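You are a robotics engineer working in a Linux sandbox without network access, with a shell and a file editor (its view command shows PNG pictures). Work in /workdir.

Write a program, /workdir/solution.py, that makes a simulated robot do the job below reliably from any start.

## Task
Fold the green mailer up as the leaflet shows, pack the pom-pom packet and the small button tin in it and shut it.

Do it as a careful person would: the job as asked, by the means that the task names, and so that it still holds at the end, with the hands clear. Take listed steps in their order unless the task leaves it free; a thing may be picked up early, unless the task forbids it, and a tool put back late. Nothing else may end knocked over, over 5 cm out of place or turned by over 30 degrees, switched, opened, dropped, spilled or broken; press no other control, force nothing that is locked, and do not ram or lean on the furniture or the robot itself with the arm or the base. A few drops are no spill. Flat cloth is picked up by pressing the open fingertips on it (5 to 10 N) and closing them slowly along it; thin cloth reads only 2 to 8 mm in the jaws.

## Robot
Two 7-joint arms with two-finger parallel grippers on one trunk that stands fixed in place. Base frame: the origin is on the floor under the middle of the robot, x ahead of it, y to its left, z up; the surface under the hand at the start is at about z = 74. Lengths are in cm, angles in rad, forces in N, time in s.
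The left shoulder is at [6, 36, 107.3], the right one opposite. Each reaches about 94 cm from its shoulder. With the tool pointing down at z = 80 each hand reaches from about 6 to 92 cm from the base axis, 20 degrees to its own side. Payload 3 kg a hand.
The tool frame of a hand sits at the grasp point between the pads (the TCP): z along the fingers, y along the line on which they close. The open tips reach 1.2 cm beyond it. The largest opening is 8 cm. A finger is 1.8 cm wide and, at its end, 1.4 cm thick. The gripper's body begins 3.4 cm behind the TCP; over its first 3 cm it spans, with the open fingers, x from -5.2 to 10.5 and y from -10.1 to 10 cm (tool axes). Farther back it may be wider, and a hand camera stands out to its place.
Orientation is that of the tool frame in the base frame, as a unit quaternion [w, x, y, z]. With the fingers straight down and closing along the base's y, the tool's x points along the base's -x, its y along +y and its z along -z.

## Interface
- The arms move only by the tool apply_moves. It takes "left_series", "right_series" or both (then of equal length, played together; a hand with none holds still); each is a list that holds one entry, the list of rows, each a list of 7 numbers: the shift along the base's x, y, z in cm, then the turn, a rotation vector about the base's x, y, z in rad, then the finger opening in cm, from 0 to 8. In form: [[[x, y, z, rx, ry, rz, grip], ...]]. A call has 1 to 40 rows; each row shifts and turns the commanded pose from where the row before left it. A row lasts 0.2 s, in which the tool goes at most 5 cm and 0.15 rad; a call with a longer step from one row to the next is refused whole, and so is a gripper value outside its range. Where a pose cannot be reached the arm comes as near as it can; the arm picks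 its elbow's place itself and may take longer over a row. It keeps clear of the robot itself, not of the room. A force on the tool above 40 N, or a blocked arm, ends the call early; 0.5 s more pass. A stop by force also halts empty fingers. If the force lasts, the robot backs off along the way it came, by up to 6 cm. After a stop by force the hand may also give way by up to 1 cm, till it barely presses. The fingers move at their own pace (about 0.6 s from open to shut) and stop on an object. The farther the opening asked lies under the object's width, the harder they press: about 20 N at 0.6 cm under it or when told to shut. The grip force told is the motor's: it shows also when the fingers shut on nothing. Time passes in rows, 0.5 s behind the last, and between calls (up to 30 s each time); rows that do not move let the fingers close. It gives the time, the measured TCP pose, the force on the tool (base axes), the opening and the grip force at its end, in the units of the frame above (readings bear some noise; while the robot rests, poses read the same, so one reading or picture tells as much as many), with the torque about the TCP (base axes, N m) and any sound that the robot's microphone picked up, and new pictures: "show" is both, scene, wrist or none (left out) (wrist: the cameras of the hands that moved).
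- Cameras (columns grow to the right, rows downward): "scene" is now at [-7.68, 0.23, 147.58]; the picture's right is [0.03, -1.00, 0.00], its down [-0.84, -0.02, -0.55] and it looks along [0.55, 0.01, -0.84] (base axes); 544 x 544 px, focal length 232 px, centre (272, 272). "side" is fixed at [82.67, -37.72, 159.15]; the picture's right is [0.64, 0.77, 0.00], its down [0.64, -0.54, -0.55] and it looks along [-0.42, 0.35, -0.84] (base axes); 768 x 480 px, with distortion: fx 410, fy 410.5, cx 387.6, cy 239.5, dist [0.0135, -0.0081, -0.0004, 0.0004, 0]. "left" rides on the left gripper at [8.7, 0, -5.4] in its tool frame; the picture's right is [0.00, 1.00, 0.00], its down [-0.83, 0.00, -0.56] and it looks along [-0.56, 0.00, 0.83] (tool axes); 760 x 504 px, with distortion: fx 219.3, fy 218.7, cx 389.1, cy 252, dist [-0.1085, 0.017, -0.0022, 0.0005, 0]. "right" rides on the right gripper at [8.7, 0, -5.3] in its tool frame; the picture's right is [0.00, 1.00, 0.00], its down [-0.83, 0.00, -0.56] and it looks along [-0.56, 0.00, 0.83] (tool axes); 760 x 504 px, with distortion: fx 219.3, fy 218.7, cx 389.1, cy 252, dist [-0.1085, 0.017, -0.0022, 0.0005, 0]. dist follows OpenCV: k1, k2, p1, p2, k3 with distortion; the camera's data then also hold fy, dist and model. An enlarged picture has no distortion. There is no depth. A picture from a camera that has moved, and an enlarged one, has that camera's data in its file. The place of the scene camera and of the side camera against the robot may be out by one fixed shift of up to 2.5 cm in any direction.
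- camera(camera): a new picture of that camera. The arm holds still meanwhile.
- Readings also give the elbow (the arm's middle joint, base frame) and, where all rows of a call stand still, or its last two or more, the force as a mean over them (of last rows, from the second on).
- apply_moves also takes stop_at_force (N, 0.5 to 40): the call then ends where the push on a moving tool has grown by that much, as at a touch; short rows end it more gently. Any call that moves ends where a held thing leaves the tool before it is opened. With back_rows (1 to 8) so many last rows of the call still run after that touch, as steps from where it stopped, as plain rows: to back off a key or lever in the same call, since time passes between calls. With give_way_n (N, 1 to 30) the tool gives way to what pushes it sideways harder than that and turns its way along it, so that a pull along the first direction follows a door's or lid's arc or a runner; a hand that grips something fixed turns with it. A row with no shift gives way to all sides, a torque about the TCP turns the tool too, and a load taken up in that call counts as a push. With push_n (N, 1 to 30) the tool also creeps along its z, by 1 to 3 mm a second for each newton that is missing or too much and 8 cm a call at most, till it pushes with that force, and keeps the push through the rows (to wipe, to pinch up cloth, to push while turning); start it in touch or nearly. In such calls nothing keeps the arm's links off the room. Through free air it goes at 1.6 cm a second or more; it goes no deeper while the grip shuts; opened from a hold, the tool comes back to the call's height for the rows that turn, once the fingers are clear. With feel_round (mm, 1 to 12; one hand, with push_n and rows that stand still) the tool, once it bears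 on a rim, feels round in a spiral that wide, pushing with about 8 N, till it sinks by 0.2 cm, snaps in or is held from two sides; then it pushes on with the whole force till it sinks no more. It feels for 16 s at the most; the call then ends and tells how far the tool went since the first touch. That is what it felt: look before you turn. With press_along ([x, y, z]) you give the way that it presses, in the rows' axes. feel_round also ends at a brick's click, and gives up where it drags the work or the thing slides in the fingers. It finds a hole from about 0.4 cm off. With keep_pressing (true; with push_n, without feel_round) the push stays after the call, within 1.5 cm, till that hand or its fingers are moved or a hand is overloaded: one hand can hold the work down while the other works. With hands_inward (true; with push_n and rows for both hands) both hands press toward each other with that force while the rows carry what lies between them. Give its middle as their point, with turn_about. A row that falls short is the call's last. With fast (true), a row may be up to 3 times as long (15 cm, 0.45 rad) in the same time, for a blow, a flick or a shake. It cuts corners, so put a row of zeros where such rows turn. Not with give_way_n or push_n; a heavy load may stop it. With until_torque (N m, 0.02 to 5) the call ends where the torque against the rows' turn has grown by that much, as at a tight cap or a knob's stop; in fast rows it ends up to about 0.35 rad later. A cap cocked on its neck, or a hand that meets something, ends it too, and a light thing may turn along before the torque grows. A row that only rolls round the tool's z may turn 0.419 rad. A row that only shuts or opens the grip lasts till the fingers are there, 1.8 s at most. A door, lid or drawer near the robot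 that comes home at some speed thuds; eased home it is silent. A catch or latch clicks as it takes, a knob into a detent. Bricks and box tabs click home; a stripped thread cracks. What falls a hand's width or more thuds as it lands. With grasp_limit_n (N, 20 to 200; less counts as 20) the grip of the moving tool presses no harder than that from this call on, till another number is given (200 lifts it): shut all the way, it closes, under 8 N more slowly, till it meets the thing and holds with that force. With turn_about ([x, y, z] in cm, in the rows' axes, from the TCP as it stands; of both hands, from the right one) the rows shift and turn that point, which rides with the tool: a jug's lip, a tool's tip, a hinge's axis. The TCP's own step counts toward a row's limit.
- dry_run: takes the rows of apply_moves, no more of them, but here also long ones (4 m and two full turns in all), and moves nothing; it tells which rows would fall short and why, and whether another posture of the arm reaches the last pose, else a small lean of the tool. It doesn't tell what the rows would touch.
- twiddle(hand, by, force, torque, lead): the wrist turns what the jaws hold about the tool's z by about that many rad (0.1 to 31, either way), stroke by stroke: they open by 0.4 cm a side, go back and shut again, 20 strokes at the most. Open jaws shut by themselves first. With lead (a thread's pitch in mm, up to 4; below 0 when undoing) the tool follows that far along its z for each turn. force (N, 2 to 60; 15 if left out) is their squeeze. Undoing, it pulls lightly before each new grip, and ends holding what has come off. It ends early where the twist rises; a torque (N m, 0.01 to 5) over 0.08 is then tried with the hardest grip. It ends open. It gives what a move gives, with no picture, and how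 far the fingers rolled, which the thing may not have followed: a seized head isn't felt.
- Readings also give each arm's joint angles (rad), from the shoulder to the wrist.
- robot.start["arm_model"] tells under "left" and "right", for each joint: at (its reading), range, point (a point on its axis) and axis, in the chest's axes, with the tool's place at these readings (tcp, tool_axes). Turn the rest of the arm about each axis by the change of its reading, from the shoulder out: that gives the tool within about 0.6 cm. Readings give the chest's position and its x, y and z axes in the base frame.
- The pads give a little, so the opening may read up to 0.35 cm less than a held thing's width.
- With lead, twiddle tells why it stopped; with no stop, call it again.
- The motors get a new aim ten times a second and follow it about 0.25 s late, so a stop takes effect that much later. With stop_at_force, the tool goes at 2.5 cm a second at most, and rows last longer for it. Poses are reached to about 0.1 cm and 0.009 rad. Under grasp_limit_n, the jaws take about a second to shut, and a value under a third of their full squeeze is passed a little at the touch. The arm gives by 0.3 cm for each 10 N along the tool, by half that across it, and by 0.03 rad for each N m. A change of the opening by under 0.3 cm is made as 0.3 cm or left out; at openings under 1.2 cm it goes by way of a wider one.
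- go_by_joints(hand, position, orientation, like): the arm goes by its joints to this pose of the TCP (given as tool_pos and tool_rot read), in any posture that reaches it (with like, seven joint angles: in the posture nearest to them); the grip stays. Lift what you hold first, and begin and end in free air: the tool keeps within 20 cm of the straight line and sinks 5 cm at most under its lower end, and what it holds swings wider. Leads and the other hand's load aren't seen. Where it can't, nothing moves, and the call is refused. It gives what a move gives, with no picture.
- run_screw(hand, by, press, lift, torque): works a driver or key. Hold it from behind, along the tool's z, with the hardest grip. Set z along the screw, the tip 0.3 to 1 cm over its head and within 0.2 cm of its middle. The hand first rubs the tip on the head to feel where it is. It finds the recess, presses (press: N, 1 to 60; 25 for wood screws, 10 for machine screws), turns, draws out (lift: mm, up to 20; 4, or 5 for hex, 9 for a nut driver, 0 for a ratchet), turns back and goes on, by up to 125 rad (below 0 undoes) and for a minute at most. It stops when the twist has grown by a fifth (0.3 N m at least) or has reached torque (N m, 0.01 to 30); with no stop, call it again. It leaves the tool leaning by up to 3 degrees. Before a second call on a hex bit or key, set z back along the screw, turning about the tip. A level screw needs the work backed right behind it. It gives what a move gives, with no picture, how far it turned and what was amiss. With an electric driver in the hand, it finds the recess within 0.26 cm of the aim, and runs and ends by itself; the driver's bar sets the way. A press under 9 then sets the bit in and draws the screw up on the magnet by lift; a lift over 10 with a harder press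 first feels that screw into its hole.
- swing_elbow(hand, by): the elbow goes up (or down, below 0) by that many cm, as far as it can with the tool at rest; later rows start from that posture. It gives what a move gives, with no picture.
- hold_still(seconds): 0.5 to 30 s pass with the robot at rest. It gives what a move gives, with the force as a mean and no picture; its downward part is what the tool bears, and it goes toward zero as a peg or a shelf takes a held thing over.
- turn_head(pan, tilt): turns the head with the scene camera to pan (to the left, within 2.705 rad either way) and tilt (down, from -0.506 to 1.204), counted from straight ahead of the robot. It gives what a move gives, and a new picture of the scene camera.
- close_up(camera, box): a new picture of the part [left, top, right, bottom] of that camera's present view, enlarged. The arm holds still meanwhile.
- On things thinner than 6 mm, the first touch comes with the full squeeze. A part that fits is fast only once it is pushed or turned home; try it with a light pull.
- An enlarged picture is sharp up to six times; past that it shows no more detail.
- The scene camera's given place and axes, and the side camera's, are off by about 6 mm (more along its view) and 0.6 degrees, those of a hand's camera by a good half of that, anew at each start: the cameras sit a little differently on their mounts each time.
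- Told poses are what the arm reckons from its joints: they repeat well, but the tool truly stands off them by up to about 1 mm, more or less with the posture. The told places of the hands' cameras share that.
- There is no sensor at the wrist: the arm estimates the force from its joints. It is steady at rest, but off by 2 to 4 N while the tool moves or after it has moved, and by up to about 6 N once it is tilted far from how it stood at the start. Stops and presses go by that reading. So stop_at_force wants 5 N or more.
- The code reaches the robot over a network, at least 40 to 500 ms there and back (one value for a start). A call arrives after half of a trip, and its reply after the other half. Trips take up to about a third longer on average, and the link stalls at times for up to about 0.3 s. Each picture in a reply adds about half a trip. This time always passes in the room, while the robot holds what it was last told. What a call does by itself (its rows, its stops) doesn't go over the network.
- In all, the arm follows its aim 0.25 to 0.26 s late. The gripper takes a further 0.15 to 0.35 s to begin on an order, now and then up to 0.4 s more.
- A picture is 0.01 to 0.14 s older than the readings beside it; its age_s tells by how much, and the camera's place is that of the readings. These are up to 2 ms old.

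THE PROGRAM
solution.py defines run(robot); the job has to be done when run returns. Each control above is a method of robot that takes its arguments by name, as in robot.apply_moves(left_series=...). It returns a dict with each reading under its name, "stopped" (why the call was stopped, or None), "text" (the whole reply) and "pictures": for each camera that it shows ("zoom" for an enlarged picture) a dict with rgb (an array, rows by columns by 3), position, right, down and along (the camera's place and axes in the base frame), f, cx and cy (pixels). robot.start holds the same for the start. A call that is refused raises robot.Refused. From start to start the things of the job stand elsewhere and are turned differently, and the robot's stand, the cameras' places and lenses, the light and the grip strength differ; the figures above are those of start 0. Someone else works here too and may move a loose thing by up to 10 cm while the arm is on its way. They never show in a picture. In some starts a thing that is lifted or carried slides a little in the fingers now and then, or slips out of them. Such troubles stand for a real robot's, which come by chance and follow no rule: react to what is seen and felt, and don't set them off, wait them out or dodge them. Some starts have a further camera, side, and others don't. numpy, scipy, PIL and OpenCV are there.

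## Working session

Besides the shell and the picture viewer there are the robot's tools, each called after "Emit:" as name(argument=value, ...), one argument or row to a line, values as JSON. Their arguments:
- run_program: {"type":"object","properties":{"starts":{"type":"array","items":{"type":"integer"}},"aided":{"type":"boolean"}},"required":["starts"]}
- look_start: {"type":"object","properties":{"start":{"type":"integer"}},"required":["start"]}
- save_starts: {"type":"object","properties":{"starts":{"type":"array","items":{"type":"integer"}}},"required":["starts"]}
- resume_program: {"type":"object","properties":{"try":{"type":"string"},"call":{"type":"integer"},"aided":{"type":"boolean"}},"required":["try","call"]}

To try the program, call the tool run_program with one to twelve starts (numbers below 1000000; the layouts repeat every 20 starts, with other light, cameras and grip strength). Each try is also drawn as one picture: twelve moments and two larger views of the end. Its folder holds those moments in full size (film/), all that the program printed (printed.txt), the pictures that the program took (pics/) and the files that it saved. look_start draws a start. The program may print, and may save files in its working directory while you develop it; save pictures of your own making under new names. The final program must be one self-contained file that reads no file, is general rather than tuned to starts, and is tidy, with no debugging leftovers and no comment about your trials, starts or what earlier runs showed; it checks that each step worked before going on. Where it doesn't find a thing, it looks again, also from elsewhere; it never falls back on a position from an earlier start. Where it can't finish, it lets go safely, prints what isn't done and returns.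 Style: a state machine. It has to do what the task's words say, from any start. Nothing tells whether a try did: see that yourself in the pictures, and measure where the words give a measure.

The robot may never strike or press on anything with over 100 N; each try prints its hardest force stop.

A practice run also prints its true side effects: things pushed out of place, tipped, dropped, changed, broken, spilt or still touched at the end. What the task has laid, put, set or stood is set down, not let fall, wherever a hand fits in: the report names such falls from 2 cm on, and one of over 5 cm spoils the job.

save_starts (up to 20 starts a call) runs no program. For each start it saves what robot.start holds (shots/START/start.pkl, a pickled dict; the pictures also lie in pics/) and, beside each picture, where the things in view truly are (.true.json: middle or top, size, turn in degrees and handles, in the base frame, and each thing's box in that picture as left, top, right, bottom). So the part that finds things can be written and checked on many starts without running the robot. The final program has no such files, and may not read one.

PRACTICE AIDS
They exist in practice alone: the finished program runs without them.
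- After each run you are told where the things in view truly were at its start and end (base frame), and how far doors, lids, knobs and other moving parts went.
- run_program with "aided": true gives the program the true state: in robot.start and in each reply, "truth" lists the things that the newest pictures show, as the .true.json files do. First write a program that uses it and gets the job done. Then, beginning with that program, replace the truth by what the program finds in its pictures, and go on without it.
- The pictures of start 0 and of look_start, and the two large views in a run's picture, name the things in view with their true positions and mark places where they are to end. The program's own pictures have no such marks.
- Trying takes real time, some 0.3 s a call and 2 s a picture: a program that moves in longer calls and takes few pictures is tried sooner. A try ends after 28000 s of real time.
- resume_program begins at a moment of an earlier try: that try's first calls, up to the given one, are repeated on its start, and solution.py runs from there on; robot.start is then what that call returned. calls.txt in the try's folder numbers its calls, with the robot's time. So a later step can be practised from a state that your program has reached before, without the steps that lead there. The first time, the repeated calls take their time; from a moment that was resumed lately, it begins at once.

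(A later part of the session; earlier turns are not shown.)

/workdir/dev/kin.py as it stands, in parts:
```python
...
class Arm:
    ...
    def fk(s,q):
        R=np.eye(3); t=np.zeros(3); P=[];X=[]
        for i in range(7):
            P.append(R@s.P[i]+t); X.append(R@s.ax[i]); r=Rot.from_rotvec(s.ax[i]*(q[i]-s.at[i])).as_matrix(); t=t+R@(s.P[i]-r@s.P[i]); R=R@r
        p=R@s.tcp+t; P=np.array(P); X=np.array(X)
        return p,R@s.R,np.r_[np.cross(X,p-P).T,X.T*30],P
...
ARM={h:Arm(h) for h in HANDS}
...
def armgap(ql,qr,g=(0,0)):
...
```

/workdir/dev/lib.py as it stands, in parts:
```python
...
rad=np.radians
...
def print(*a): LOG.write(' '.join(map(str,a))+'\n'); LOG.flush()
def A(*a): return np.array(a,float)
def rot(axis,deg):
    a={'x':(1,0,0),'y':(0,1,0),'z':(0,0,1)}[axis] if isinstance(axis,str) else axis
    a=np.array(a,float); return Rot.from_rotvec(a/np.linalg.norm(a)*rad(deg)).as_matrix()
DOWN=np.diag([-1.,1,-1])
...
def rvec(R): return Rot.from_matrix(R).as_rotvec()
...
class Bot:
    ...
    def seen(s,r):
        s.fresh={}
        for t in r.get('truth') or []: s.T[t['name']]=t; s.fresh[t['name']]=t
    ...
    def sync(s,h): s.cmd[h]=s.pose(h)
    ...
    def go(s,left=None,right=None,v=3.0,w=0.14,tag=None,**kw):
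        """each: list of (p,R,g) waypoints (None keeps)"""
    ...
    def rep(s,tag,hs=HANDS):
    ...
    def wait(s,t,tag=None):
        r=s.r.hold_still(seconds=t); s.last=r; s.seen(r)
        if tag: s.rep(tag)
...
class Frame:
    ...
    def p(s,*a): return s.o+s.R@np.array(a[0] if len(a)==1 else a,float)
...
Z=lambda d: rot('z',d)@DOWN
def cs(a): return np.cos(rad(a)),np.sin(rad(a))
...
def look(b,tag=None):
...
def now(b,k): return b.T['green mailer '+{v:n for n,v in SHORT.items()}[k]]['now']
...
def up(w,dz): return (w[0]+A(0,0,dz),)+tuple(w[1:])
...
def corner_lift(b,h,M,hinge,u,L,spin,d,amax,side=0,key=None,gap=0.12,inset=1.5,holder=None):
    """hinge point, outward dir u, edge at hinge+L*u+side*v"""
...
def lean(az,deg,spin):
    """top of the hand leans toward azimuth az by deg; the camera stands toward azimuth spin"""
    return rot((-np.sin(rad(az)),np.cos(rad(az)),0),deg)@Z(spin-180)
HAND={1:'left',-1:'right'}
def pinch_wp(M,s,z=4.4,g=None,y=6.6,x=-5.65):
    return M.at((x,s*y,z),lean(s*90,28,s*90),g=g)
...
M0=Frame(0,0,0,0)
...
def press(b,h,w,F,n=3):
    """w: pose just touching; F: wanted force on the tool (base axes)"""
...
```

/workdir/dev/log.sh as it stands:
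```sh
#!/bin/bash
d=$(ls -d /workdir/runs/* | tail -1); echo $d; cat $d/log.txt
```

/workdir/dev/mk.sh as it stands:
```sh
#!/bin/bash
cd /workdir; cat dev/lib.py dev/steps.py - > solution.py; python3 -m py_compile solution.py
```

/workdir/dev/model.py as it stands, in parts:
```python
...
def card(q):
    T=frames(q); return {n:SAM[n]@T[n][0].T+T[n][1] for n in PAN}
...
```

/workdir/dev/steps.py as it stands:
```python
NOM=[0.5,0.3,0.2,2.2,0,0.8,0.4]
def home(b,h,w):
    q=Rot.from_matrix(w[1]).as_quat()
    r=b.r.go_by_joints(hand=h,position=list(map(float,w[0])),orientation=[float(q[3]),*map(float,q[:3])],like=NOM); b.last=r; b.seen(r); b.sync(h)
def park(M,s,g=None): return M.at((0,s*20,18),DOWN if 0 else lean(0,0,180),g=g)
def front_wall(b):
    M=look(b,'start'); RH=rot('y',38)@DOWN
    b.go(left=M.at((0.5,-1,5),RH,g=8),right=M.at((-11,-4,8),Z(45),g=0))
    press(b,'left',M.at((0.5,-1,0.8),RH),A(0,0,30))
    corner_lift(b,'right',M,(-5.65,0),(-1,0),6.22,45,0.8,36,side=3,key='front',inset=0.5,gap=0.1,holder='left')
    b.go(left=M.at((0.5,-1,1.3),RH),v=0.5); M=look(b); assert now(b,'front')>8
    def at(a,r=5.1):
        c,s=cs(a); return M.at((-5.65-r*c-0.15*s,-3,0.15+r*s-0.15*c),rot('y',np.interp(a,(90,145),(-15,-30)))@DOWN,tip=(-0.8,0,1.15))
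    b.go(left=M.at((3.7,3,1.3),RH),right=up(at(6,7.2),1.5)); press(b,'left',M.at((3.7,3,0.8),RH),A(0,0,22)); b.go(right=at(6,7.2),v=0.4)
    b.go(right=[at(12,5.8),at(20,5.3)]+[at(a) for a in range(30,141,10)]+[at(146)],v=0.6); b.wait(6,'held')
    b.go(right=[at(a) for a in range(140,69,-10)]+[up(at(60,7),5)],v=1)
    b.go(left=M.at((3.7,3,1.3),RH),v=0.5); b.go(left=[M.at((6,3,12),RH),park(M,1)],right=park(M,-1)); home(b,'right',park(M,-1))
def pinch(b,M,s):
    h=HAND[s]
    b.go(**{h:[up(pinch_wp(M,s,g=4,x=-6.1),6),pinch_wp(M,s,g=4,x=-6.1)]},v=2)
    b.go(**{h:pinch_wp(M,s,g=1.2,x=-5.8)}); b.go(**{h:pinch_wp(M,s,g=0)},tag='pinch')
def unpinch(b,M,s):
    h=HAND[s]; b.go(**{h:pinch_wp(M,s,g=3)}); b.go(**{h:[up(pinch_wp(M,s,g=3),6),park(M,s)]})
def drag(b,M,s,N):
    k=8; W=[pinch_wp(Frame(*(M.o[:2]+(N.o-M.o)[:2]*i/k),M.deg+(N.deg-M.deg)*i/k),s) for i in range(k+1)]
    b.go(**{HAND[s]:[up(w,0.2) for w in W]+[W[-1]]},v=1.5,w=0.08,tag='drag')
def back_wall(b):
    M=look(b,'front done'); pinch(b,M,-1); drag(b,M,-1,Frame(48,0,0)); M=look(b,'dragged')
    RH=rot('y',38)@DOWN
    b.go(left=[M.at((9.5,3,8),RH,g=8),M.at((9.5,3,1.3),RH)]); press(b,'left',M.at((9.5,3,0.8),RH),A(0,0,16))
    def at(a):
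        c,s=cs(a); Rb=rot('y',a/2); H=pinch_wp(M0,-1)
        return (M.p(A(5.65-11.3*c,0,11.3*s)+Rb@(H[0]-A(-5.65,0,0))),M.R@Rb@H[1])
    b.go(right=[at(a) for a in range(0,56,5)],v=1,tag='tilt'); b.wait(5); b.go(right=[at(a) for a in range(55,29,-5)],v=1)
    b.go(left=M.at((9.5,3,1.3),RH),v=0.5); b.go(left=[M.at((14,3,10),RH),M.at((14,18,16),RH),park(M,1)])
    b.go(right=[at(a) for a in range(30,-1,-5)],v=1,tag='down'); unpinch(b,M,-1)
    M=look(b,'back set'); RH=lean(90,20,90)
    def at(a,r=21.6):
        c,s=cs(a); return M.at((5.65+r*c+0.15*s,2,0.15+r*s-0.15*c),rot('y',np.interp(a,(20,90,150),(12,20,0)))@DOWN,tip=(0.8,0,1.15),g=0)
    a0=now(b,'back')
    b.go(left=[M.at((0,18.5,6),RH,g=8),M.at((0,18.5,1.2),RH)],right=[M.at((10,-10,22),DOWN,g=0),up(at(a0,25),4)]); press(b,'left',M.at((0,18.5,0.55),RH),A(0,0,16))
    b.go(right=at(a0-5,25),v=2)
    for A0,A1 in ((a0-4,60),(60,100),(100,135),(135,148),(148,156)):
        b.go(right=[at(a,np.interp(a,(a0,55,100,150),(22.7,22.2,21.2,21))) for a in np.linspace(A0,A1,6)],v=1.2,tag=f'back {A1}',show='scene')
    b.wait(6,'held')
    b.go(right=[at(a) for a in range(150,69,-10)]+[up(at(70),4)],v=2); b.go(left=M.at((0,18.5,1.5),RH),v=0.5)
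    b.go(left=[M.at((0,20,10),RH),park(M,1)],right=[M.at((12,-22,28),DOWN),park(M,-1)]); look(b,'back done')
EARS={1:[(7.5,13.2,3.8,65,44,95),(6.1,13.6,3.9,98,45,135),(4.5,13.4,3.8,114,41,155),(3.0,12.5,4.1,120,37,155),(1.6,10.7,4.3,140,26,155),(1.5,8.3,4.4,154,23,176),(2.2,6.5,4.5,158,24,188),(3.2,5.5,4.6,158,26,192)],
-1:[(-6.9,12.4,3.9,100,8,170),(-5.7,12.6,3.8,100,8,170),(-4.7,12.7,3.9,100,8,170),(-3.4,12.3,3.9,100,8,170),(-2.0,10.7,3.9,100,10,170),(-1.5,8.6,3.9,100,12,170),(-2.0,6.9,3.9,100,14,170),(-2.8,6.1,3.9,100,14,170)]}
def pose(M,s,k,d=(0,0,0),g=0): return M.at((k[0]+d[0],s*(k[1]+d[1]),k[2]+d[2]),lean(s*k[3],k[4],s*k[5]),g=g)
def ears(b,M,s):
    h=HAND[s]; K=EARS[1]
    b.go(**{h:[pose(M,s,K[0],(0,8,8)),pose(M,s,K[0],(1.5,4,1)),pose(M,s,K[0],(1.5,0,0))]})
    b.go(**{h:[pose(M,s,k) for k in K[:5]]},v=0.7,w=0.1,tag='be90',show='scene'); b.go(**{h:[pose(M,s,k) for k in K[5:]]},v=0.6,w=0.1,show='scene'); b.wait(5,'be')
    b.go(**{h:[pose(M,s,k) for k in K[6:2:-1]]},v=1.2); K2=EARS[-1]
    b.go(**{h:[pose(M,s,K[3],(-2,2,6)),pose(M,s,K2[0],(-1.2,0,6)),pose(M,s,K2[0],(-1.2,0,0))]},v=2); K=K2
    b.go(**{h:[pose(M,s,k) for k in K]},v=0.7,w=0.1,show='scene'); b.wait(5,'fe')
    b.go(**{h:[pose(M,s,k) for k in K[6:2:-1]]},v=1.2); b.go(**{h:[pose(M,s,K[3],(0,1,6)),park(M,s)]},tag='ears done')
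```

View /tmp/s.png

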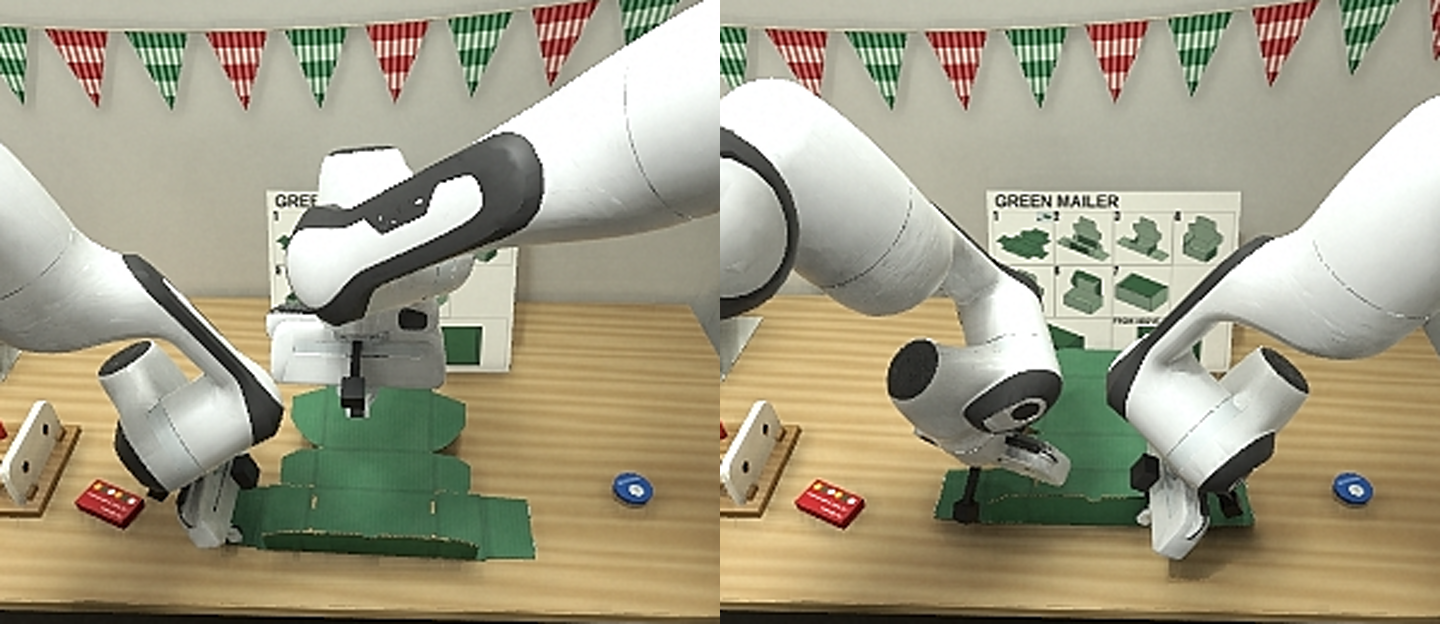

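```bash
cd /workdir
cat >> dev/kin.py <<'E'
def posture(h,w,q1,place):
    """IK with joint 1 held at q1 (deg); best of some seeds"""
    a=ARM[h]; lim=a.lim.copy(); a.lim[0]=rad(q1)+A(-1e-3,1e-3); best=None; p=w[0]+A(*place,74)
    for q7 in(-2.2,0.3):
        q=A(rad(q1),0.7,rad(40-q1),2.2,0.5,0.6,q7)
        for i in range(70):
            p0,R0,J,_=a.fk(q); e=np.r_[p-p0,rvec(w[1]@R0.T)*30]; n=np.linalg.norm(e)
            if n<0.02: break
            J=J[:,1:]; q[1:]=np.clip(q[1:]+np.linalg.solve(J.T@J+np.eye(6),J.T@e*min(1,8/n)),lim[1:,0],lim[1:,1])
        if n<0.05: best=q; break
    a.lim[:]=lim; return best
def dense(ws,d=2,t=8):
    o=[ws[0]]
    for a,c in zip(ws,ws[1:]):
        r=rvec(c[1]@a[1].T); k=int(max(np.linalg.norm(c[0]-a[0])/d,np.degrees(np.linalg.norm(r))/t))+1
        o+=[(a[0]+(c[0]-a[0])*i/k,Rot.from_rotvec(r*i/k).as_matrix()@a[1])+tuple(c[2:]) for i in range(1,k+1)]
    return o
def follow(h,ws,q,place):
    a=ARM[h]; Q=[]; err=0
    for w in dense(ws):
        for i in range(25):
            p0,R0,J,_=a.fk(q); e=np.r_[w[0]+A(*place,74)-p0,rvec(w[1]@R0.T)*30]; n=np.linalg.norm(e)
            if n<0.02: break
            q=np.clip(q+J.T@np.linalg.solve(J@J.T+np.eye(6),e),a.lim[:,0],a.lim[:,1])
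        Q.append(q); err=max(err,n)
    Q=np.array(Q); m=np.degrees(np.minimum(Q-a.lim[:,0],a.lim[:,1]-Q)); return Q,(int(m.min()),int(m.min(0).argmin())+1,round(float(err),1))
deg=lambda q:str([int(round(x)) for x in np.degrees(q)]).replace(' ','')
def scan(tag,h,ws,hold,place,q1s=(-30,-15,0,15,30),hq=(-30,-15,0,15)):
    o='left' if h=='right' else 'right'; print(tag)
    HQ=[(x,posture(o,hold,x,place)) for x in hq]; HQ=[(x,q) for x,q in HQ if q is not None]
    print('  holder',*[deg(q) for x,q in HQ])
    for q1 in q1s:
        q=posture(h,ws[0],q1,place)
        if q is None: continue
        Q,m=follow(h,ws,q,place)
        g=[min(armgap(*((q,qo) if h=='left' else (qo,q)))[0] for q in Q[::-2]) for x,qo in HQ]
        print('  ',deg(Q[0]),'->',deg(Q[-1]),m,'gap',[x[0] for x in g],g[0][1] if g else '')
E
cat > /tmp/t.py <<'E'
from kin import *
exec(open('/workdir/dev/steps.py').read())
print(deg(follow('right',[M0.at((-5,-15,14),DOWN),M0.at((0,-12,14),Z(-15)),M0.at((5,-10,14),Z(-30)),M0.at((10,-8,14),Z(-45)),M0.at((15,-4,10),Z(-45))],rad([157,9,-130,157,14,29,12]),(46.9,-5))[0][-1]),'sim [160,-44,-129,108,-45,50,96]')
def at(a,r=21.6):
    c,s=cs(a); return M0.at((5.65+r*c+0.15*s,0,0.15+r*s-0.15*c),rot('y',np.interp(a,(20,90,150),(-5,15,0)))@DOWN,tip=(0.8,0,1.15),g=0)
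scan('sweep','right',[up(at(30,25),4),at(25,25)]+[at(a) for a in range(30,157,14)],M0.at((0,20,0.3),lean(90,10,90),g=8),(50,0))
for le in(15,28):
  H=M0.at((-5.65,-6.6,4.4),lean(-90,le,-90),g=0.3)
  scan(f'back ear {le}','left',[pose(M0,1,k) for k in EARS[1]],H,(51,0))
  scan(f'front ear {le}','left',[pose(M0,1,k) for k in EARS[-1]],H,(51,0))
E
dev/py /tmp/t.py
```

```text
[164,-40,-135,109,-39,47,95] sim [160,-44,-129,108,-45,50,96]
sweep
  holder [-30,37,37,139,-49,15,-41] [-15,31,26,142,-21,9,-61] [0,28,17,142,11,8,-85] [15,27,7,140,35,11,-103]
   [15,66,29,41,-29,75,35] -> [4,18,42,141,-26,28,68] (26, 2, 0.0) gap [10.2, 6.1, 1.7, -0.8] ('disc', 'body2')
   [30,63,-8,42,6,73,25] -> [50,13,-1,143,0,25,49] (28, 2, 0.0) gap [10.2, 6.1, 1.7, -0.8] ('disc', 'body2')
back ear 15
  holder [-30,42,52,138,-62,20,-17] [-15,32,40,141,-35,10,-36] [0,26,32,143,1,7,-62] [15,23,21,142,28,9,-83]
   [-30,51,44,114,13,42,-89] -> [5,45,43,120,80,-33,-44] (0, 6, 0.0) gap [0.8, 0.8, 0.8, -0.3] ('disc', 'grip')
   [-15,43,29,112,32,47,-101] -> [43,38,-7,106,164,-12,-114] (0, 5, 0.0) gap [1.8, 1.8, 1.8, 1.8] ('w6', 'grip')
   [0,39,13,111,45,53,-109] -> [43,37,-4,107,154,-12,-104] (9, 5, 0.0) gap [1.4, 1.4, 1.4, 1.4] ('w6', 'grip')
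   [15,39,-3,110,55,59,-114] -> [42,37,-1,110,136,-12,-85] (19, 6, 0.0) gap [1.3, 1.3, 1.3, 1.3] ('w6', 'grip')
   [30,41,-20,109,64,66,-118] -> [46,35,-2,120,101,-9,-46] (17, 6, 0.0) gap [0.8, 0.8, 0.8, -0.3] ('disc', 'grip')
front ear 15
  holder [-30,42,52,138,-62,20,-17] [-15,32,40,141,-35,10,-36] [0,26,32,143,1,7,-62] [15,23,21,142,28,9,-83]
   [-30,33,48,144,-60,19,61] -> [-24,41,47,134,-60,19,62] (30, 4, 0.0) gap [2.0, 2.0, 2.0, 2.0] ('body2', 'w7')
   [-15,25,36,147,-41,11,48] -> [-11,33,36,136,-39,11,48] (27, 4, 0.0) gap [2.0, 2.0, 2.0, 2.0] ('body2', 'w7')
   [0,21,25,149,-16,8,30] -> [1,29,28,139,-14,8,29] (25, 4, 0.0) gap [2.0, 2.0, 2.0, 2.0] ('body2', 'w7')
   [15,19,15,149,9,7,11] -> [13,26,21,139,12,7,9] (24, 4, 0.0) gap [2.0, 2.0, 2.0, 2.0] ('body2', 'w7')
   [30,19,4,148,29,9,-4] -> [26,25,10,137,33,10,-7] (26, 4, 0.0) gap [2.0, 2.0, 2.0, 0.3] ('body2', 'w7')
back ear 28
  holder [-30,43,47,142,-48,3,-34] [-15,32,49,143,43,2,-106] [0,27,36,139,66,9,-124] [15,23,22,138,75,15,-129]
   [-30,51,44,114,13,42,-89] -> [5,45,43,120,80,-33,-44] (0, 6, 0.0) gap [2.6, -0.6, -3.4, -4.1] ('disc', 'grip')
   [-15,43,29,112,32,47,-101] -> [43,38,-7,106,164,-12,-114] (0, 5, 0.0) gap [3.1, 3.1, 1.0, 0.2] ('body2', 'w7')
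   [0,39,13,111,45,53,-109] -> [43,37,-4,107,154,-12,-104] (9, 5, 0.0) gap [3.1, 2.6, -0.3, -0.9] ('body2', 'w7')
   [15,39,-3,110,55,59,-114] -> [42,37,-1,110,136,-12,-85] (19, 6, 0.0) gap [3.1, 0.8, -1.6, -1.9] ('body2', 'w7')
   [30,41,-20,109,64,66,-118] -> [46,35,-2,120,101,-9,-46] (17, 6, 0.0) gap [2.5, -0.4, -3.2, -3.9] ('disc', 'grip')
front ear 28
  holder [-30,43,47,142,-48,3,-34] [-15,32,49,143,43,2,-106] [0,27,36,139,66,9,-124] [15,23,22,138,75,15,-129]
   [-30,33,48,144,-60,19,61] -> [-24,41,47,134,-60,19,62] (30, 4, 0.0) gap [3.3, 3.3, 3.3, 3.3] ('body2', 'w7')
   [-15,25,36,147,-41,11,48] -> [-11,33,36,136,-39,11,48] (27, 4, 0.0) gap [3.3, 3.3, 3.3, 3.3] ('body2', 'w7')
   [0,21,25,149,-16,8,30] -> [1,29,28,139,-14,8,29] (25, 4, 0.0) gap [3.3, 3.3, 3.3, 3.3] ('body2', 'w7')
   [15,19,15,149,9,7,11] -> [13,26,21,139,12,7,9] (24, 4, 0.0) gap [3.3, 3.3, 3.3, 3.3] ('body2', 'w7')
   [30,19,4,148,29,9,-4] -> [26,25,10,137,33,10,-7] (26, 4, 0.0) gap [3.3, 2.5, 2.2, 2.5] ('body2', 'w7')
```

```bash
cd /workdir; python3 - <<'E'
s=open('/workdir/dev/steps.py').read()
s=s.replace("def home(b,h,w):","def home(b,h,w,like=None):").replace("like=NOM); b.last=r; b.seen(r); b.sync(h)","like=NOM if like is None else [float(x) for x in rad(like)]); b.last=r; b.seen(r); b.sync(h); b.rep('home',[h]) if b.joints else 0")
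a=s.index("def back_wall(b):"); e=s.index("EARS={")
s=s[:a]+'''def hold_side(b,M,s):
    h=HAND[s]; R=lean(s*90,10,s*90)
    b.go(**{h:M.at((0,s*22,14),R,g=8)}); home(b,h,M.at((0,s*20.3,7),R),[-20,30,30,141,-30,12,-55]); press(b,h,M.at((0,s*20.3,0.45),R),A(0,0,15))
def unhold(b,M,s):
    h=HAND[s]; p,R=b.pose(h); b.go(**{h:(p+A(0,0,0.6),R)},v=0.4); b.go(**{h:[(p+A(0,s*2,10),R),park(M,s)]})
def back_wall(b):
    M=look(b,'front done'); pinch(b,M,-1); drag(b,M,-1,Frame(49,0,0)); M=look(b,'dragged')
    RH=rot('y',38)@DOWN
    b.go(left=[M.at((10,4,8),RH,g=8),M.at((10,4,1.6),RH)]); press(b,'left',M.at((10,4,0.8),RH),A(0,0,16))
    def at(a):
        c,s=cs(a); Rb=rot('y',a*0.4); H=pinch_wp(M0,-1)
        return (M.p(A(5.65-11.3*c,0,11.3*s)+Rb@(H[0]-A(-5.65,0,0))),M.R@Rb@H[1])
    b.go(right=[at(a) for a in range(0,66,5)],v=1,tag='tilt'); b.wait(5); b.go(right=[at(a) for a in range(65,34,-5)],v=1)
    b.go(left=M.at((10,4,1.3),RH),v=0.5); b.go(left=[M.at((15,5,10),RH),M.at((14,22,16),RH),park(M,1)])
    b.go(right=[at(a) for a in range(35,-1,-5)],v=1,tag='down'); hold_side(b,M,1); unpinch(b,M,-1)
    M=look(b,'back set')
    def at(a,r=21.6):
        c,s=cs(a); return M.at((5.65+r*c+0.15*s,0,0.15+r*s-0.15*c),rot('y',np.interp(a,(20,90,150),(-5,15,0)))@DOWN,tip=(0.8,0,1.15),g=0)
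    a0=now(b,'back')
    b.go(right=M.at((10,-10,22),DOWN,g=0)); home(b,'right',up(at(a0,24.5),4),[20,65,18,41,-20,75,32])
    b.go(right=at(a0-4,24.5),v=2)
    for A0,A1 in ((a0-3,60),(60,100),(100,135),(135,148),(148,156)):
        b.go(right=[at(a,np.interp(a,(a0,55,100,150),(22.7,22.2,21.2,21))) for a in np.linspace(A0,A1,6)],v=1.2,tag=f'back {A1}',show='scene')
    b.wait(6,'held')
    b.go(right=[at(a) for a in range(150,69,-10)]+[up(at(70),4)],v=2)
    b.go(right=[M.at((12,-22,28),DOWN),park(M,-1)]); look(b,'back done')
'''+s[e:]
s=s.replace("b.go(**{h:[pose(M,s,K[0],(0,8,8)),pose(M,s,K[0],(1.5,4,1)),pose(M,s,K[0],(1.5,0,0))]})","b.go(**{h:M.at((3,s*25,15),lean(0,0,s*130),g=0)}); home(b,h,pose(M,s,K[0],(1.5,6,5)),[15,39,-3,110,55,59,-114]); b.go(**{h:[pose(M,s,K[0],(1.5,4,1)),pose(M,s,K[0],(1.5,0,0))]})")
s+='''def pinch2(b,M,s):
    h=HAND[s]; home(b,h,up(pinch_wp(M,s,x=-6.1),7),[-30,38,47,142,-48,3,-34]); pinch(b,M,s)
def side(b,M,s):
    h=HAND[s]; o=HAND[-s]; R=lean(0,0,180); g=4.5; X=-1
    def P(y,z,g=g): return M.at((X,s*(y+g/2+1.45),z),R,g=g)
    def arc(a): c,sn=cs(a); return P(9.32+13.2*c+0.15*sn-0.35,max(0.8,13.2*sn-1.0))
    def roll(f,r):
        c,sn=cs(f); c2,s2=cs(f/2); return P(9.32-0.68*s2-r*sn+0.15*c,6.46+0.68*c2+r*c+0.15*sn)
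    H=pinch_wp(M,-s)
    b.go(**{h:P(24,10)}); home(b,h,P(24,6),[-15,25,30,140,-20,20,30]); b.go(**{h:P(24,0.8),o:up(H,2.2)},v=1,tag='lifted',show='scene')
    b.go(**{h:P(22.1,0.8)},v=0.4,tag='touch')
    b.go(**{h:[arc(a) for a in (10,15,20,25)],o:[up(H,z) for z in(1.6,0.8,0,-0.2)]},v=0.4,tag='25',show='scene')
    b.go(**{h:[arc(a) for a in range(30,91,5)]},v=0.8,tag='90',show='scene')
    b.go(**{h:[roll(f,np.interp(f,(0,90),(5.1,4.6))) for f in range(10,91,10)]},v=0.6,tag='roll',show='scene')
    b.go(**{h:[P(3.9,5.5),P(3.9,4),P(4.0,2.6)]},v=0.5,tag='down',show='scene')
    for gg in(3.5,2.5,1.5,0.3): b.go(**{h:M.at((X,s*(9.55-max(gg,1.1)/2),2.6),R,g=gg)},v=0.15,tag=f'g{gg}',show='both' if gg<1 else 'none')
    b.wait(2,'shut'); b.go(**{h:M.at((X,s*9,2.6),R,g=3)}); b.go(**{h:[M.at((X,s*9,10),R),park(M,s)]}); look(b,'side done')
'''
open('/workdir/dev/steps.py','w').write(s)
E
dev/mk.sh <<'E'
def run(robot):
    b=Bot(robot)
    front_wall(b); b.joints=True; back_wall(b)
    M=look(b); ears(b,M,-1); hold_side(b,M,-1); unhold(b,M,1); M=look(b,'R ears'); ears(b,M,1); unhold(b,M,-1); M=look(b,'L ears')
    pinch2(b,M,-1); M=look(b); side(b,M,1)
E
```

```text
(no output)
```

Emit:
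run_program(
  starts=[15],
  aided=true,
)

```text
start 15: the program crashed; ended at 37 s after 23 calls; force stops 0; side effects: none; picture: runs/027_start15/film.png
truly, at the start (base frame, cm): green mailer middle [48.0, -5.0, 74.1], turned -71.0 degrees; pom-pom packet middle [48.7, 37.9, 74.9], turned 66.0 degrees; green mailer inside top [48.4, -4.8, 74.3], turned -71.0 degrees; small button tin middle [53.1, -38.1, 74.9], turned -72.0 degrees; green mailer left lid wing middle [61.1, 10.7, 74.1], turned to 0.0 degrees (shut 90.0, open 0.0); end board middle [55.5, 50.3, 79.1], turned -90.0 degrees; green mailer right inner wall middle [54.4, -23.3, 74.1], turned to 0.0 degrees (shut 90.0, open 0.0); green mailer left back ear middle [52.5, 8.7, 74.1], turned to 0.0 degrees (shut 90.0, open 0.0); green mailer right wall top middle [53.3, -20.1, 74.1], turned to 0.0 degrees (shut 90.0, open 0.0); green mailer right outer wall middle [52.1, -16.8, 74.1], turned to -0.0 degrees (shut 90.0, open 0.0); green mailer right front ear middle [43.6, -18.7, 74.1], turned to -0.0 degrees (shut 90.0, open 0.0); green mailer left inner wall middle [41.7, 13.4, 74.1], turned to 0.0 degrees (shut 90.0, open 0.0); green mailer left wall top middle [42.8, 10.1, 74.1], turned to 0.0 degrees (shut 90.0, open 0.0); green mailer right back ear middle [60.0, -13.0, 74.1], turned to 0.0 degrees (shut 90.0, open 0.0); green mailer left outer wall middle [43.9, 6.8, 74.1], turned to -0.0 degrees (shut 90.0, open 0.0); green mailer tuck flap middle [72.3, 3.5, 74.1], turned to -0.0 degrees (shut 90.0, open 0.0)
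truly, at the end (base frame, cm): green mailer middle [48.1, -4.9, 74.1], turned -71.0 degrees; pom-pom packet middle [48.7, 37.9, 74.9], turned 66.0 degrees; green mailer inside top [48.5, -4.8, 74.3], turned -71.0 degrees; small button tin middle [53.1, -38.1, 74.9], turned -72.0 degrees; green mailer back wall middle [56.4, -2.0, 74.1], turned to -0.0 degrees (shut 90.0, open 0.0); green mailer front wall middle [39.8, -7.9, 74.2], turned to 0.2 degrees (shut 90.0, open 0.0); green mailer right outer wall middle [52.2, -16.7, 74.2], turned to 0.3 degrees (shut 90.0, open 0.0); green mailer right front ear middle [43.7, -18.7, 74.2], turned to 0.0 degrees (shut 90.0, open 0.0); green mailer right back ear middle [60.1, -12.9, 74.2], turned to 0.0 degrees (shut 90.0, open 0.0); green mailer left outer wall middle [44.0, 6.9, 74.2], turned to 0.2 degrees (shut 90.0, open 0.0); green mailer left back ear middle [52.5, 8.8, 74.2], turned to 0.0 degrees (shut 90.0, open 0.0); green mailer right wall top middle [53.4, -20.0, 74.2], turned to -0.0 degrees (shut 90.0, open 0.0); green mailer left front ear middle [36.1, 3.0, 74.2], turned to 0.0 degrees (shut 90.0, open 0.0); green mailer lid middle [64.6, 0.8, 74.2], turned to 0.0 degrees (shut 90.0, open 0.0); green mailer left wall top middle [42.8, 10.1, 74.2], turned to -0.0 degrees (shut 90.0, open 0.0); green mailer right inner wall middle [54.5, -23.3, 74.2], turned to -0.0 degrees (shut 90.0, open 0.0)
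truly, parts that move: green mailer left lid wing turns from 90 (shut) to 0 (open) degrees: 0 at the start, 0 to 0 on the way, 0 at the end; green mailer right inner wall turns from 90 (shut) to 0 (open) degrees: 0 at the start, 0 to 0 on the way, -0 at the end; green mailer left back ear turns from 90 (shut) to 0 (open) degrees: 0 at the start, 0 to 0 on the way, 0 at the end; green mailer right wall top turns from 90 (shut) to 0 (open) degrees: 0 at the start, 0 to 0 on the way, -0 at the end; green mailer right outer wall turns from 90 (shut) to 0 (open) degrees: -0 at the start, -0 to 0.4 on the way, 0.3 at the end; green mailer right front ear turns from 90 (shut) to 0 (open) degrees: -0 at the start, -0 to -0 on the way, 0 at the end; green mailer left inner wall turns from 90 (shut) to 0 (open) degrees: 0 at the start, 0 to 0 on the way, 0 at the end; green mailer left wall top turns from 90 (shut) to 0 (open) degrees: 0 at the start, 0 to 0 on the way, -0 at the end
Traceback (most recent call last):
  File "solution.py", line 266, in run
    front_wall(b); b.joints=True; back_wall(b)
    ~~~~~~~~~~^^^
  File "solution.py", line 194, in front_wall
    b.go(left=M.at((0.5,-1,1.3),RH),v=0.5); M=look(b); assert now(b,'front')>8
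                                                              ^^^^^^^^^^^^^^^^
AssertionError
```

```bash
cd /workdir; dev/log.sh | cut -c1-220 | sed 's/|| \[[^]]*\]/||/' | tail -n +5
```

```text
[lifted [(0, 0, array([ 4.3,  0.6, 26.9])), (0, 0, array([ 4.6,  0.5, 26.6]))]] t=33 |r F=0,-0,-0 || -71 0 
```

```bash
cd /workdir; dev/log.sh | cut -c1-220
```

```text
/workdir/runs/027_start15
<start> [48.03 -5.  ] 19.1 || [48.0, -5.0, 74.1] -71 0 
  press [-4.  3. 15.] [-4.  5. 22.] [-3.  3. 26.] moved [-0.43  0.08 -1.23]
[ 2.9  1.2 28.1]   zc 0.31 errs [0.07, -0.07, 0.04] z 0.1 F [-14.1  -4.9   3.6]
[lifted [(0, 0, array([ 4.3,  0.6, 26.9])), (0, 0, array([ 4.6,  0.5, 26.6]))]] t=33 |r F=0,-0,-0 || [48.1, -5.0, 74.1] -71 0 
```

```bash
cd /workdir
python3 - <<'E'
s=open('/workdir/dev/steps.py').read()
a=s.index("    b.go(left=M.at((0.5,-1,5)"); e=s.index("    def at(a,r=5.1):")
s=s[:a]+'''    for gap in (0.06,0.05,0.04,0.04):
        b.go(left=M.at((0.5,-1,5),RH,g=8),right=M.at((-11,-4,8),Z(45),g=0))
        press(b,'left',M.at((0.5,-1,0.8),RH),A(0,0,28))
        corner_lift(b,'right',M,(-5.65,0),(-1,0),6.22,45,0.7,36,side=3,key='front',inset=0.5,gap=gap,holder='left')
        b.go(left=M.at((0.5,-1,1.3),RH),v=0.5); M=look(b)
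        if now(b,'front')>8: break
'''+s[e:]
open('/workdir/dev/steps.py','w').write(s)
E
cat > dev/log.sh <<'E'
#!/bin/bash
d=$(ls -d /workdir/runs/* | tail -1); echo $d; cat $d/log.txt | sed 's/|| \[[^]]*\]/||/; s/out of reach, approached as far as the arm can/OOR/; s/ (the readings are from after the stop)//; s/; the commanded pose is now the measured one//' | cut -c1-230
E
dev/mk.sh <<'E'
def run(robot):
    b=Bot(robot)
    front_wall(b); b.joints=True; back_wall(b)
    M=look(b); ears(b,M,-1); hold_side(b,M,-1); unhold(b,M,1); M=look(b,'R ears'); ears(b,M,1); unhold(b,M,-1); M=look(b,'L ears')
    pinch2(b,M,-1); M=look(b); side(b,M,1)
E
```

```text
(no output)
```

Emit:
run_program(
  starts=[15],
  aided=true,
)

```text
start 15: the program ran to its end; ended at 348 s after 156 calls; force stops 0; side effects: kit mailer front is still touched; picture: runs/028_start15/film.png
truly, at the start (base frame, cm): green mailer middle [48.0, -5.0, 74.1], turned -71.0 degrees; pom-pom packet middle [48.7, 37.9, 74.9], turned 66.0 degrees; green mailer inside top [48.4, -4.8, 74.3], turned -71.0 degrees; small button tin middle [53.1, -38.1, 74.9], turned -72.0 degrees; green mailer left lid wing middle [61.1, 10.7, 74.1], turned to 0.0 degrees (shut 90.0, open 0.0); end board middle [55.5, 50.3, 79.1], turned -90.0 degrees; green mailer right inner wall middle [54.4, -23.3, 74.1], turned to 0.0 degrees (shut 90.0, open 0.0); green mailer left back ear middle [52.5, 8.7, 74.1], turned to 0.0 degrees (shut 90.0, open 0.0); green mailer right wall top middle [53.3, -20.1, 74.1], turned to 0.0 degrees (shut 90.0, open 0.0); green mailer right outer wall middle [52.1, -16.8, 74.1], turned to -0.0 degrees (shut 90.0, open 0.0); green mailer right front ear middle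 [43.6, -18.7, 74.1], turned to -0.0 degrees (shut 90.0, open 0.0); green mailer left inner wall middle [41.7, 13.4, 74.1], turned to 0.0 degrees (shut 90.0, open 0.0); green mailer left wall top middle [42.8, 10.1, 74.1], turned to 0.0 degrees (shut 90.0, open 0.0); green mailer right back ear middle [60.0, -13.0, 74.1], turned to 0.0 degrees (shut 90.0, open 0.0); green mailer left outer wall middle [43.9, 6.8, 74.1], turned to -0.0 degrees (shut 90.0, open 0.0); green mailer tuck flap middle [72.3, 3.5, 74.1], turned to -0.0 degrees (shut 90.0, open 0.0)
truly, at the end (base frame, cm): green mailer middle [48.0, -1.2, 74.1], turned -83.0 degrees; pom-pom packet middle [48.7, 37.9, 74.9], turned 66.0 degrees; green mailer inside top [48.4, -1.2, 74.3], turned -83.0 degrees; small button tin middle [53.1, -38.1, 74.9], turned -72.0 degrees; green mailer right front ear middle [46.0, -10.9, 77.2], turned to 83.0 degrees (shut 90.0, open 0.0); green mailer front wall middle [42.3, -2.0, 77.3], turned to 89.7 degrees (shut 90.0, open 0.0); green mailer right outer wall middle [49.6, -13.6, 74.1], turned to 0.0 degrees (shut 90.0, open 0.0); green mailer right back ear middle [53.3, -9.7, 77.8], turned to 87.8 degrees (shut 90.0, open 0.0); green mailer right wall top middle [50.0, -17.1, 74.2], turned to 0.0 degrees (shut 90.0, open 0.0); green mailer right lid wing middle [56.1, -10.0, 85.9], turned to 47.7 degrees (shut 90.0, open 0.0); green mailer back wall middle [54.6, -0.4, 77.2], turned to 71.2 degrees (shut 90.0, open 0.0); green mailer right inner wall middle [50.4, -20.5, 74.2], turned to 0.1 degrees (shut 90.0, open 0.0); green mailer left lid wing middle [54.6, 10.1, 85.7], turned to 16.4 degrees (shut 90.0, open 0.0); green mailer lid middle [56.5, -0.1,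 85.5], turned to 8.6 degrees (shut 90.0, open 0.0); green mailer left front ear middle [40.7, 9.4, 77.2], turned to -4.9 degrees (shut 90.0, open 0.0); green mailer left back ear middle [51.2, 9.6, 77.7], turned to 58.2 degrees (shut 90.0, open 0.0)
truly, parts that move: green mailer left lid wing turns from 90 (shut) to 0 (open) degrees: 0 at the start, -2.1 to 59.5 on the way, 16.4 at the end; green mailer right inner wall turns from 90 (shut) to 0 (open) degrees: 0 at the start, -0.1 to 1.3 on the way, 0.1 at the end; green mailer left back ear turns from 90 (shut) to 0 (open) degrees: 0 at the start, -6.7 to 115.9 on the way, 58.2 at the end; green mailer right wall top turns from 90 (shut) to 0 (open) degrees: 0 at the start, -0.2 to 1.3 on the way, 0 at the end; green mailer right outer wall turns from 90 (shut) to 0 (open) degrees: -0 at the start, -19.9 to 4.5 on the way, 0 at the end; green mailer right front ear turns from 90 (shut) to 0 (open) degrees: -0 at the start, -16.3 to 155.3 on the way, 83 at the end; green mailer left inner wall turns from 90 (shut) to 0 (open) degrees: 0 at the start, -1.4 to 2.5 on the way, -1.3 at the end; green mailer left wall top turns from 90 (shut) to 0 (open) degrees: 0 at the start, -0.2 to 4.2 on the way, 2.6 at the end
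```

```bash
cd /workdir; dev/log.sh
```

```text
/workdir/runs/028_start15
<start> [48.03 -5.  ] 19.1 || -71 0 
  press [-1.  2. 13.] [-3.  4. 23.] [-3.  2. 25.] moved [-0.34  0.06 -1.12]
[ 3.8  2.7 26.7]   zc 0.31 errs [-0.01] z 0.08 F [-11.6  -4.8   2.9]
[lifted [(0, 0, array([ 4. ,  2.5, 26.8])), (0, 1, array([ 4. ,  2.5, 27. ]))]] t=30 |r F=-2,1,-1 || -71 0 
  press [-1.  2. 12.] [-2.  4. 22.] [-3.  5. 24.] moved [-0.33  0.1  -1.16]
[ 4.4 -0.4 25.6]   zc 0.33 errs [0.02] z 0.02 F [-11.1  -4.4   4.4]
[lifted [(19, 12, array([ 5.7,  0.1, 24.9])), (32, 9, array([ 5.7, -0.1, 25.2]))]] t=63 |r ERR=[-0.3  -0.12  0.09] 0d F=-10,-1,0 || -70 0 front=32
  press [-3.  1. 13.] [-3.  2. 18.] [-4.  3. 21.] moved [-0.32  0.03 -0.8 ]
[held] t=90 |l ERR=[0.25 0.08 0.82] 1d F=3,0,19 |r ERR=[-0.07  0.03  0.37] 0d F=-5,-1,6 || -70 0 front=142 Lfe=-16 Rfe=-16
<front done> [48.13 -4.97] 19.8 || -70 0 front=83 Lfe=-4 Rfe=-4
[pinch] t=109 |r F=-1,0,-0 g=0.27 rq=[-2,21,27,142,49,24,-133] || -70 0 front=90 Lfe=-4 Rfe=-4
[drag] t=111 |r F=-0,0,0 g=0.27 rq=[0,25,38,141,73,8,-129] || -90 0 front=90 Lfe=-4 Rfe=-4
<dragged> [48.96  0.04] 0.4 || -90 0 front=90 Lfe=-4 Rfe=-4
  press [-2.  1.  9.] [-1.  1. 11.] [-0.  1. 15.] moved [-0.19  0.02 -0.62]
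[tilt] t=126 |r ERR=[-0.23 -0.03  0.11] 1d F=-2,-1,-3 g=0.27 rq=[2,22,21,119,33,56,-83] || -89 63 lid=3 back=60 front=54 Rfe=-4
[down] t=144 |r F=0,1,-0 g=0.27 rq=[0,25,37,141,72,8,-127] || -89 0 back=27 front=90 Lfe=-4 Rfe=-4
[home] t=150 |l F=-0,-0,-1 lq=[-34,21,46,147,-19,16,-61] || -89 0 back=26 front=90 Lfe=-4 Rfe=-4
  press [-3.  2. 10.] [-4.  2. 13.] [-2.  2. 13.] moved [-0.15  0.07 -0.56]
<back set> [48.81  0.01] 0.6 || -89 0 front=83 Lfe=-4 Rfe=-4
[home] t=166 |r F=-0,1,1 rq=[14,62,26,50,-26,68,35] || -89 0 back=26 front=83 Lfe=-4
[back 60] t=171 |r F=2,2,0 rq=[6,43,32,79,-19,68,40] || -90 0 tuck=2 lid=7 back=56 front=83 Lfe=-4
[back 100] t=175 |r F=1,0,-1 rq=[0,23,39,108,-8,63,42] || -90 0 tuck=3 lid=9 back=93 front=83 Lfe=-4
[back 135] t=179 |r F=0,1,-1 rq=[0,11,44,135,-8,39,50] || -90 0 tuck=2 lid=8 back=129 front=83 Lfe=-4 Rfe=-4
[back 148] t=181 |r F=1,1,-0 rq=[5,12,41,141,-16,30,59] || -90 0 tuck=3 lid=15 back=137 front=83 Lbe=-2 Lfe=-4 Rfe=-4
[back 156] t=183 |r F=-0,2,0 rq=[9,15,37,142,-22,26,65] || -90 0 tuck=3 lid=23 back=139 front=83 Lbe=-6 Lfe=-4 Rfe=-4
[held] t=190 |l ERR=[ 0.16 -0.06  0.56] 0d F=-1,-0,16 |r F=-1,2,0 lq=[-19,31,28,143,-29,8,-54] rq=[9,15,37,142,-22,26,65] || -90 0 tuck=3 lid=23 back=139 front=83 Lbe=-7 Lfe=-4 Rfe=-4
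<back done> [48.73  0.  ] 0.3 || -90 0 Lbe=-1 Rbe=-1 Lfe=-4 Rfe=-4
[home] t=203 |r F=-1,0,-2 rq=[16,30,-11,114,52,66,-115] || -90 0 Lbe=-1 Rbe=-1 Lfe=-4 Rfe=-4
[be90] t=210 |r ERR=[ 0.02 -0.77  0.26] 2d F=0,-17,6 rq=[35,26,0,128,125,3,-112] || -91 7 Rw=4 Lbe=-2 Rbe=59 Lfe=-4 Rfe=-4 Lo=3 Ro=-20 Lt=4 Rt=1 Ri=1
[be] t=219 |l ERR=[0.14 0.14 0.56] 0d F=-1,3,15 |r F=-1,-2,1 lq=[-18,30,28,143,-29,8,-54] rq=[48,34,-6,113,142,-9,-87] || -90 9 Rw=85 back=70 front=86 Rbe=151 Lfe=-4 Rfe=-4 Lo=2 Ro=-6 Lt=4 Li=2
[fe] t=235 |l ERR=[0.19 0.17 0.56] 0d F=1,4,15 |r F=0,-2,-1 lq=[-19,30,28,143,-29,8,-54] rq=[41,23,0,138,51,11,-19] || -87 1 Rw=48 back=79 front=74 Rbe=88 Lfe=-4 Rfe=154 Lo=1 Ro=-3 Rt=1
[ears done] t=240 |r F=-1,2,0 rq=[47,-2,-26,144,-2,37,22] || -87 1 Rw=48 back=79 Rbe=88 Lfe=-4 Rfe=90 Rt=1 Ri=1
[home] t=247 |r F=-1,1,-1 rq=[-34,21,46,147,-19,16,-61] || -87 1 Rw=48 Rbe=88 Lfe=-4 Rfe=90 Ro=-2 Rt=1 Ri=1
  press [-3.  1.  9.] [-1. -1. 10.] [-2.  0. 12.] moved [-0.1   0.05 -0.7 ]
<R ears> [49.5  1.3] 3.1 || -87 1 Rw=48 tuck=1 Rbe=88 Lfe=-4 Rfe=90 Ro=-2 Rt=1
[home] t=264 |l F=-1,-1,1 lq=[9,29,-5,117,51,63,-114] || -87 1 Rw=48 Rbe=88 Lfe=-4 Rfe=90 Ro=-2 Rt=1
[be90] t=271 |l ERR=[-0.08  0.68  0.45] 2d F=-2,16,9 lq=[31,25,2,128,133,2,-121] || -81 2 Lw=-2 back=92 Lbe=47 Rbe=88 Lfe=-4 Rfe=90 Ro=2
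[be] t=279 |l ERR=[-0.03  0.54  0.32] 1d F=-0,15,6 |r ERR=[ 0.29 -0.27  0.59] 1d F=-0,-6,14 lq=[49,33,-8,115,142,-8,-84] rq=[-17,30,26,143,-30,7,-53] || -88 4 Lw=60 back=81 Lbe=116 Rbe=88 Lfe=-5 Rfe=89 Ro=4
[fe] t=296 |l F=1,1,-1 |r ERR=[0.21 0.07 0.6 ] 1d F=-0,2,13 lq=[44,23,-4,138,55,12,-20] rq=[-17,30,27,143,-30,7,-54] || -82 0 Lw=16 back=71 front=67 Lbe=67 Lfe=-5 Rfe=89
[ears done] t=300 |l F=0,0,-1 lq=[50,-4,-31,146,-3,37,25] || -82 0 Lw=16 Rw=48 back=71 front=67 Lbe=58 Rbe=88 Rfe=89
<L ears> [47.81 -1.23] 7.3 || -83 0 Lw=16 Rw=48 tuck=1 lid=9 Lbe=58 Rbe=88 Rfe=89
[home] t=308 |r F=0,-0,-1 rq=[-53,40,71,150,-41,16,-46] || -83 0 Lw=16 Rw=48 tuck=1 lid=9 back=71 front=67 Rbe=88 Rfe=89
[pinch] t=312 |r ERR=[ 0.08 -0.04  0.24] 1d F=2,1,5 g=0.27 rq=[-37,43,51,146,-46,6,-45] || -83 0 Lw=16 Rw=48 lid=9 back=71 front=89 Rbe=88 Lfe=-5 Rfe=83
[home] t=317 |l F=-0,2,-1 lq=[-29,11,37,156,-27,15,41] || -83 0 Rw=48 lid=9 back=71 front=89 Rbe=88 Rfe=83
[lifted] t=318 |l F=0,0,1 |r F=-1,-1,-1 g=0.27 lq=[-13,22,18,152,-46,9,57] rq=[-42,42,57,147,-44,9,-46] || -83 10 Rw=48 back=71 front=80 Rbe=88 Lfe=-5 Rfe=83
[touch] t=320 |l F=0,4,0 lq=[-11,22,19,151,-45,10,59] || -83 10 Rw=48 back=71 front=80 Rbe=88 Lfe=-5 Rfe=83
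[25] t=323 |l F=1,1,-1 |r ERR=[ 0.06 -0.11  0.45] 0d F=-3,-3,12 g=0.27 lq=[-19,15,31,153,-33,15,50] rq=[-38,43,52,145,-46,6,-45] || -83 0 Rw=48 back=71 front=90 Rbe=88 Lfe=-5 Rfe=83 Lt=2 Li=-1
[90] t=329 |l F=0,2,0 lq=[-19,10,50,144,-16,30,51] || -83 0 Lw=16 Rw=48 back=71 front=90 Lbe=58 Rbe=88 Lfe=-5 Rfe=83 Lt=3
[roll] t=333 |l F=1,-0,1 lq=[-5,23,38,136,-32,28,66] || -83 0 Lw=16 lid=9 back=71 front=90 Lbe=58 Rbe=88 Lfe=-5 Rfe=83 Lt=3
[down] t=336 |l F=1,-1,2 lq=[0,30,31,133,-40,24,72] || -83 0 Lw=16 back=71 front=90 Lbe=58 Rbe=88 Lfe=-5 Rfe=83 Lt=3 Li=-1
[g3.5] t=337 |l F=0,-1,1 lq=[0,30,31,133,-40,24,72] || -83 0 Lw=16 back=71 front=90 Lbe=58 Rbe=88 Lfe=-5 Rfe=83 Lt=3 Li=-1
[g2.5] t=339 |l F=1,-1,-1 lq=[0,30,31,134,-40,24,72] || -83 0 Lw=16 back=71 front=90 Lbe=58 Rbe=88 Lfe=-5 Rfe=83 Lt=3 Li=-1
[g1.5] t=340 |l F=1,-1,0 lq=[-1,30,31,135,-40,23,72] || -83 0 Lw=16 back=71 front=90 Lbe=58 Rbe=88 Lfe=-5 Rfe=83 Lt=3 Li=-1
[g0.3] t=341 |l F=0,-1,1 lq=[-1,29,31,135,-40,23,72] || -83 0 Lw=16 back=71 front=90 Lbe=58 Rbe=88 Lfe=-5 Rfe=83 Lt=3 Li=-1
[shut] t=344 |l F=0,-1,1 |r ERR=[ 0.04 -0.07  0.42] 1d F=-1,-1,10 g=0.27 lq=[-1,29,31,135,-40,23,72] rq=[-37,43,52,146,-46,6,-45] || -83 0 Lw=16 back=71 front=90 Lbe=58 Rbe=88 Lfe=-5 Rfe=83 Lt=3 Li=-1
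<side done> [47.98 -1.24] 7.2 || -83 0 Lw=16 Rw=48 lid=9 back=71 front=90 Lbe=58 Rbe=88 Lfe=-5 Rfe=83
```

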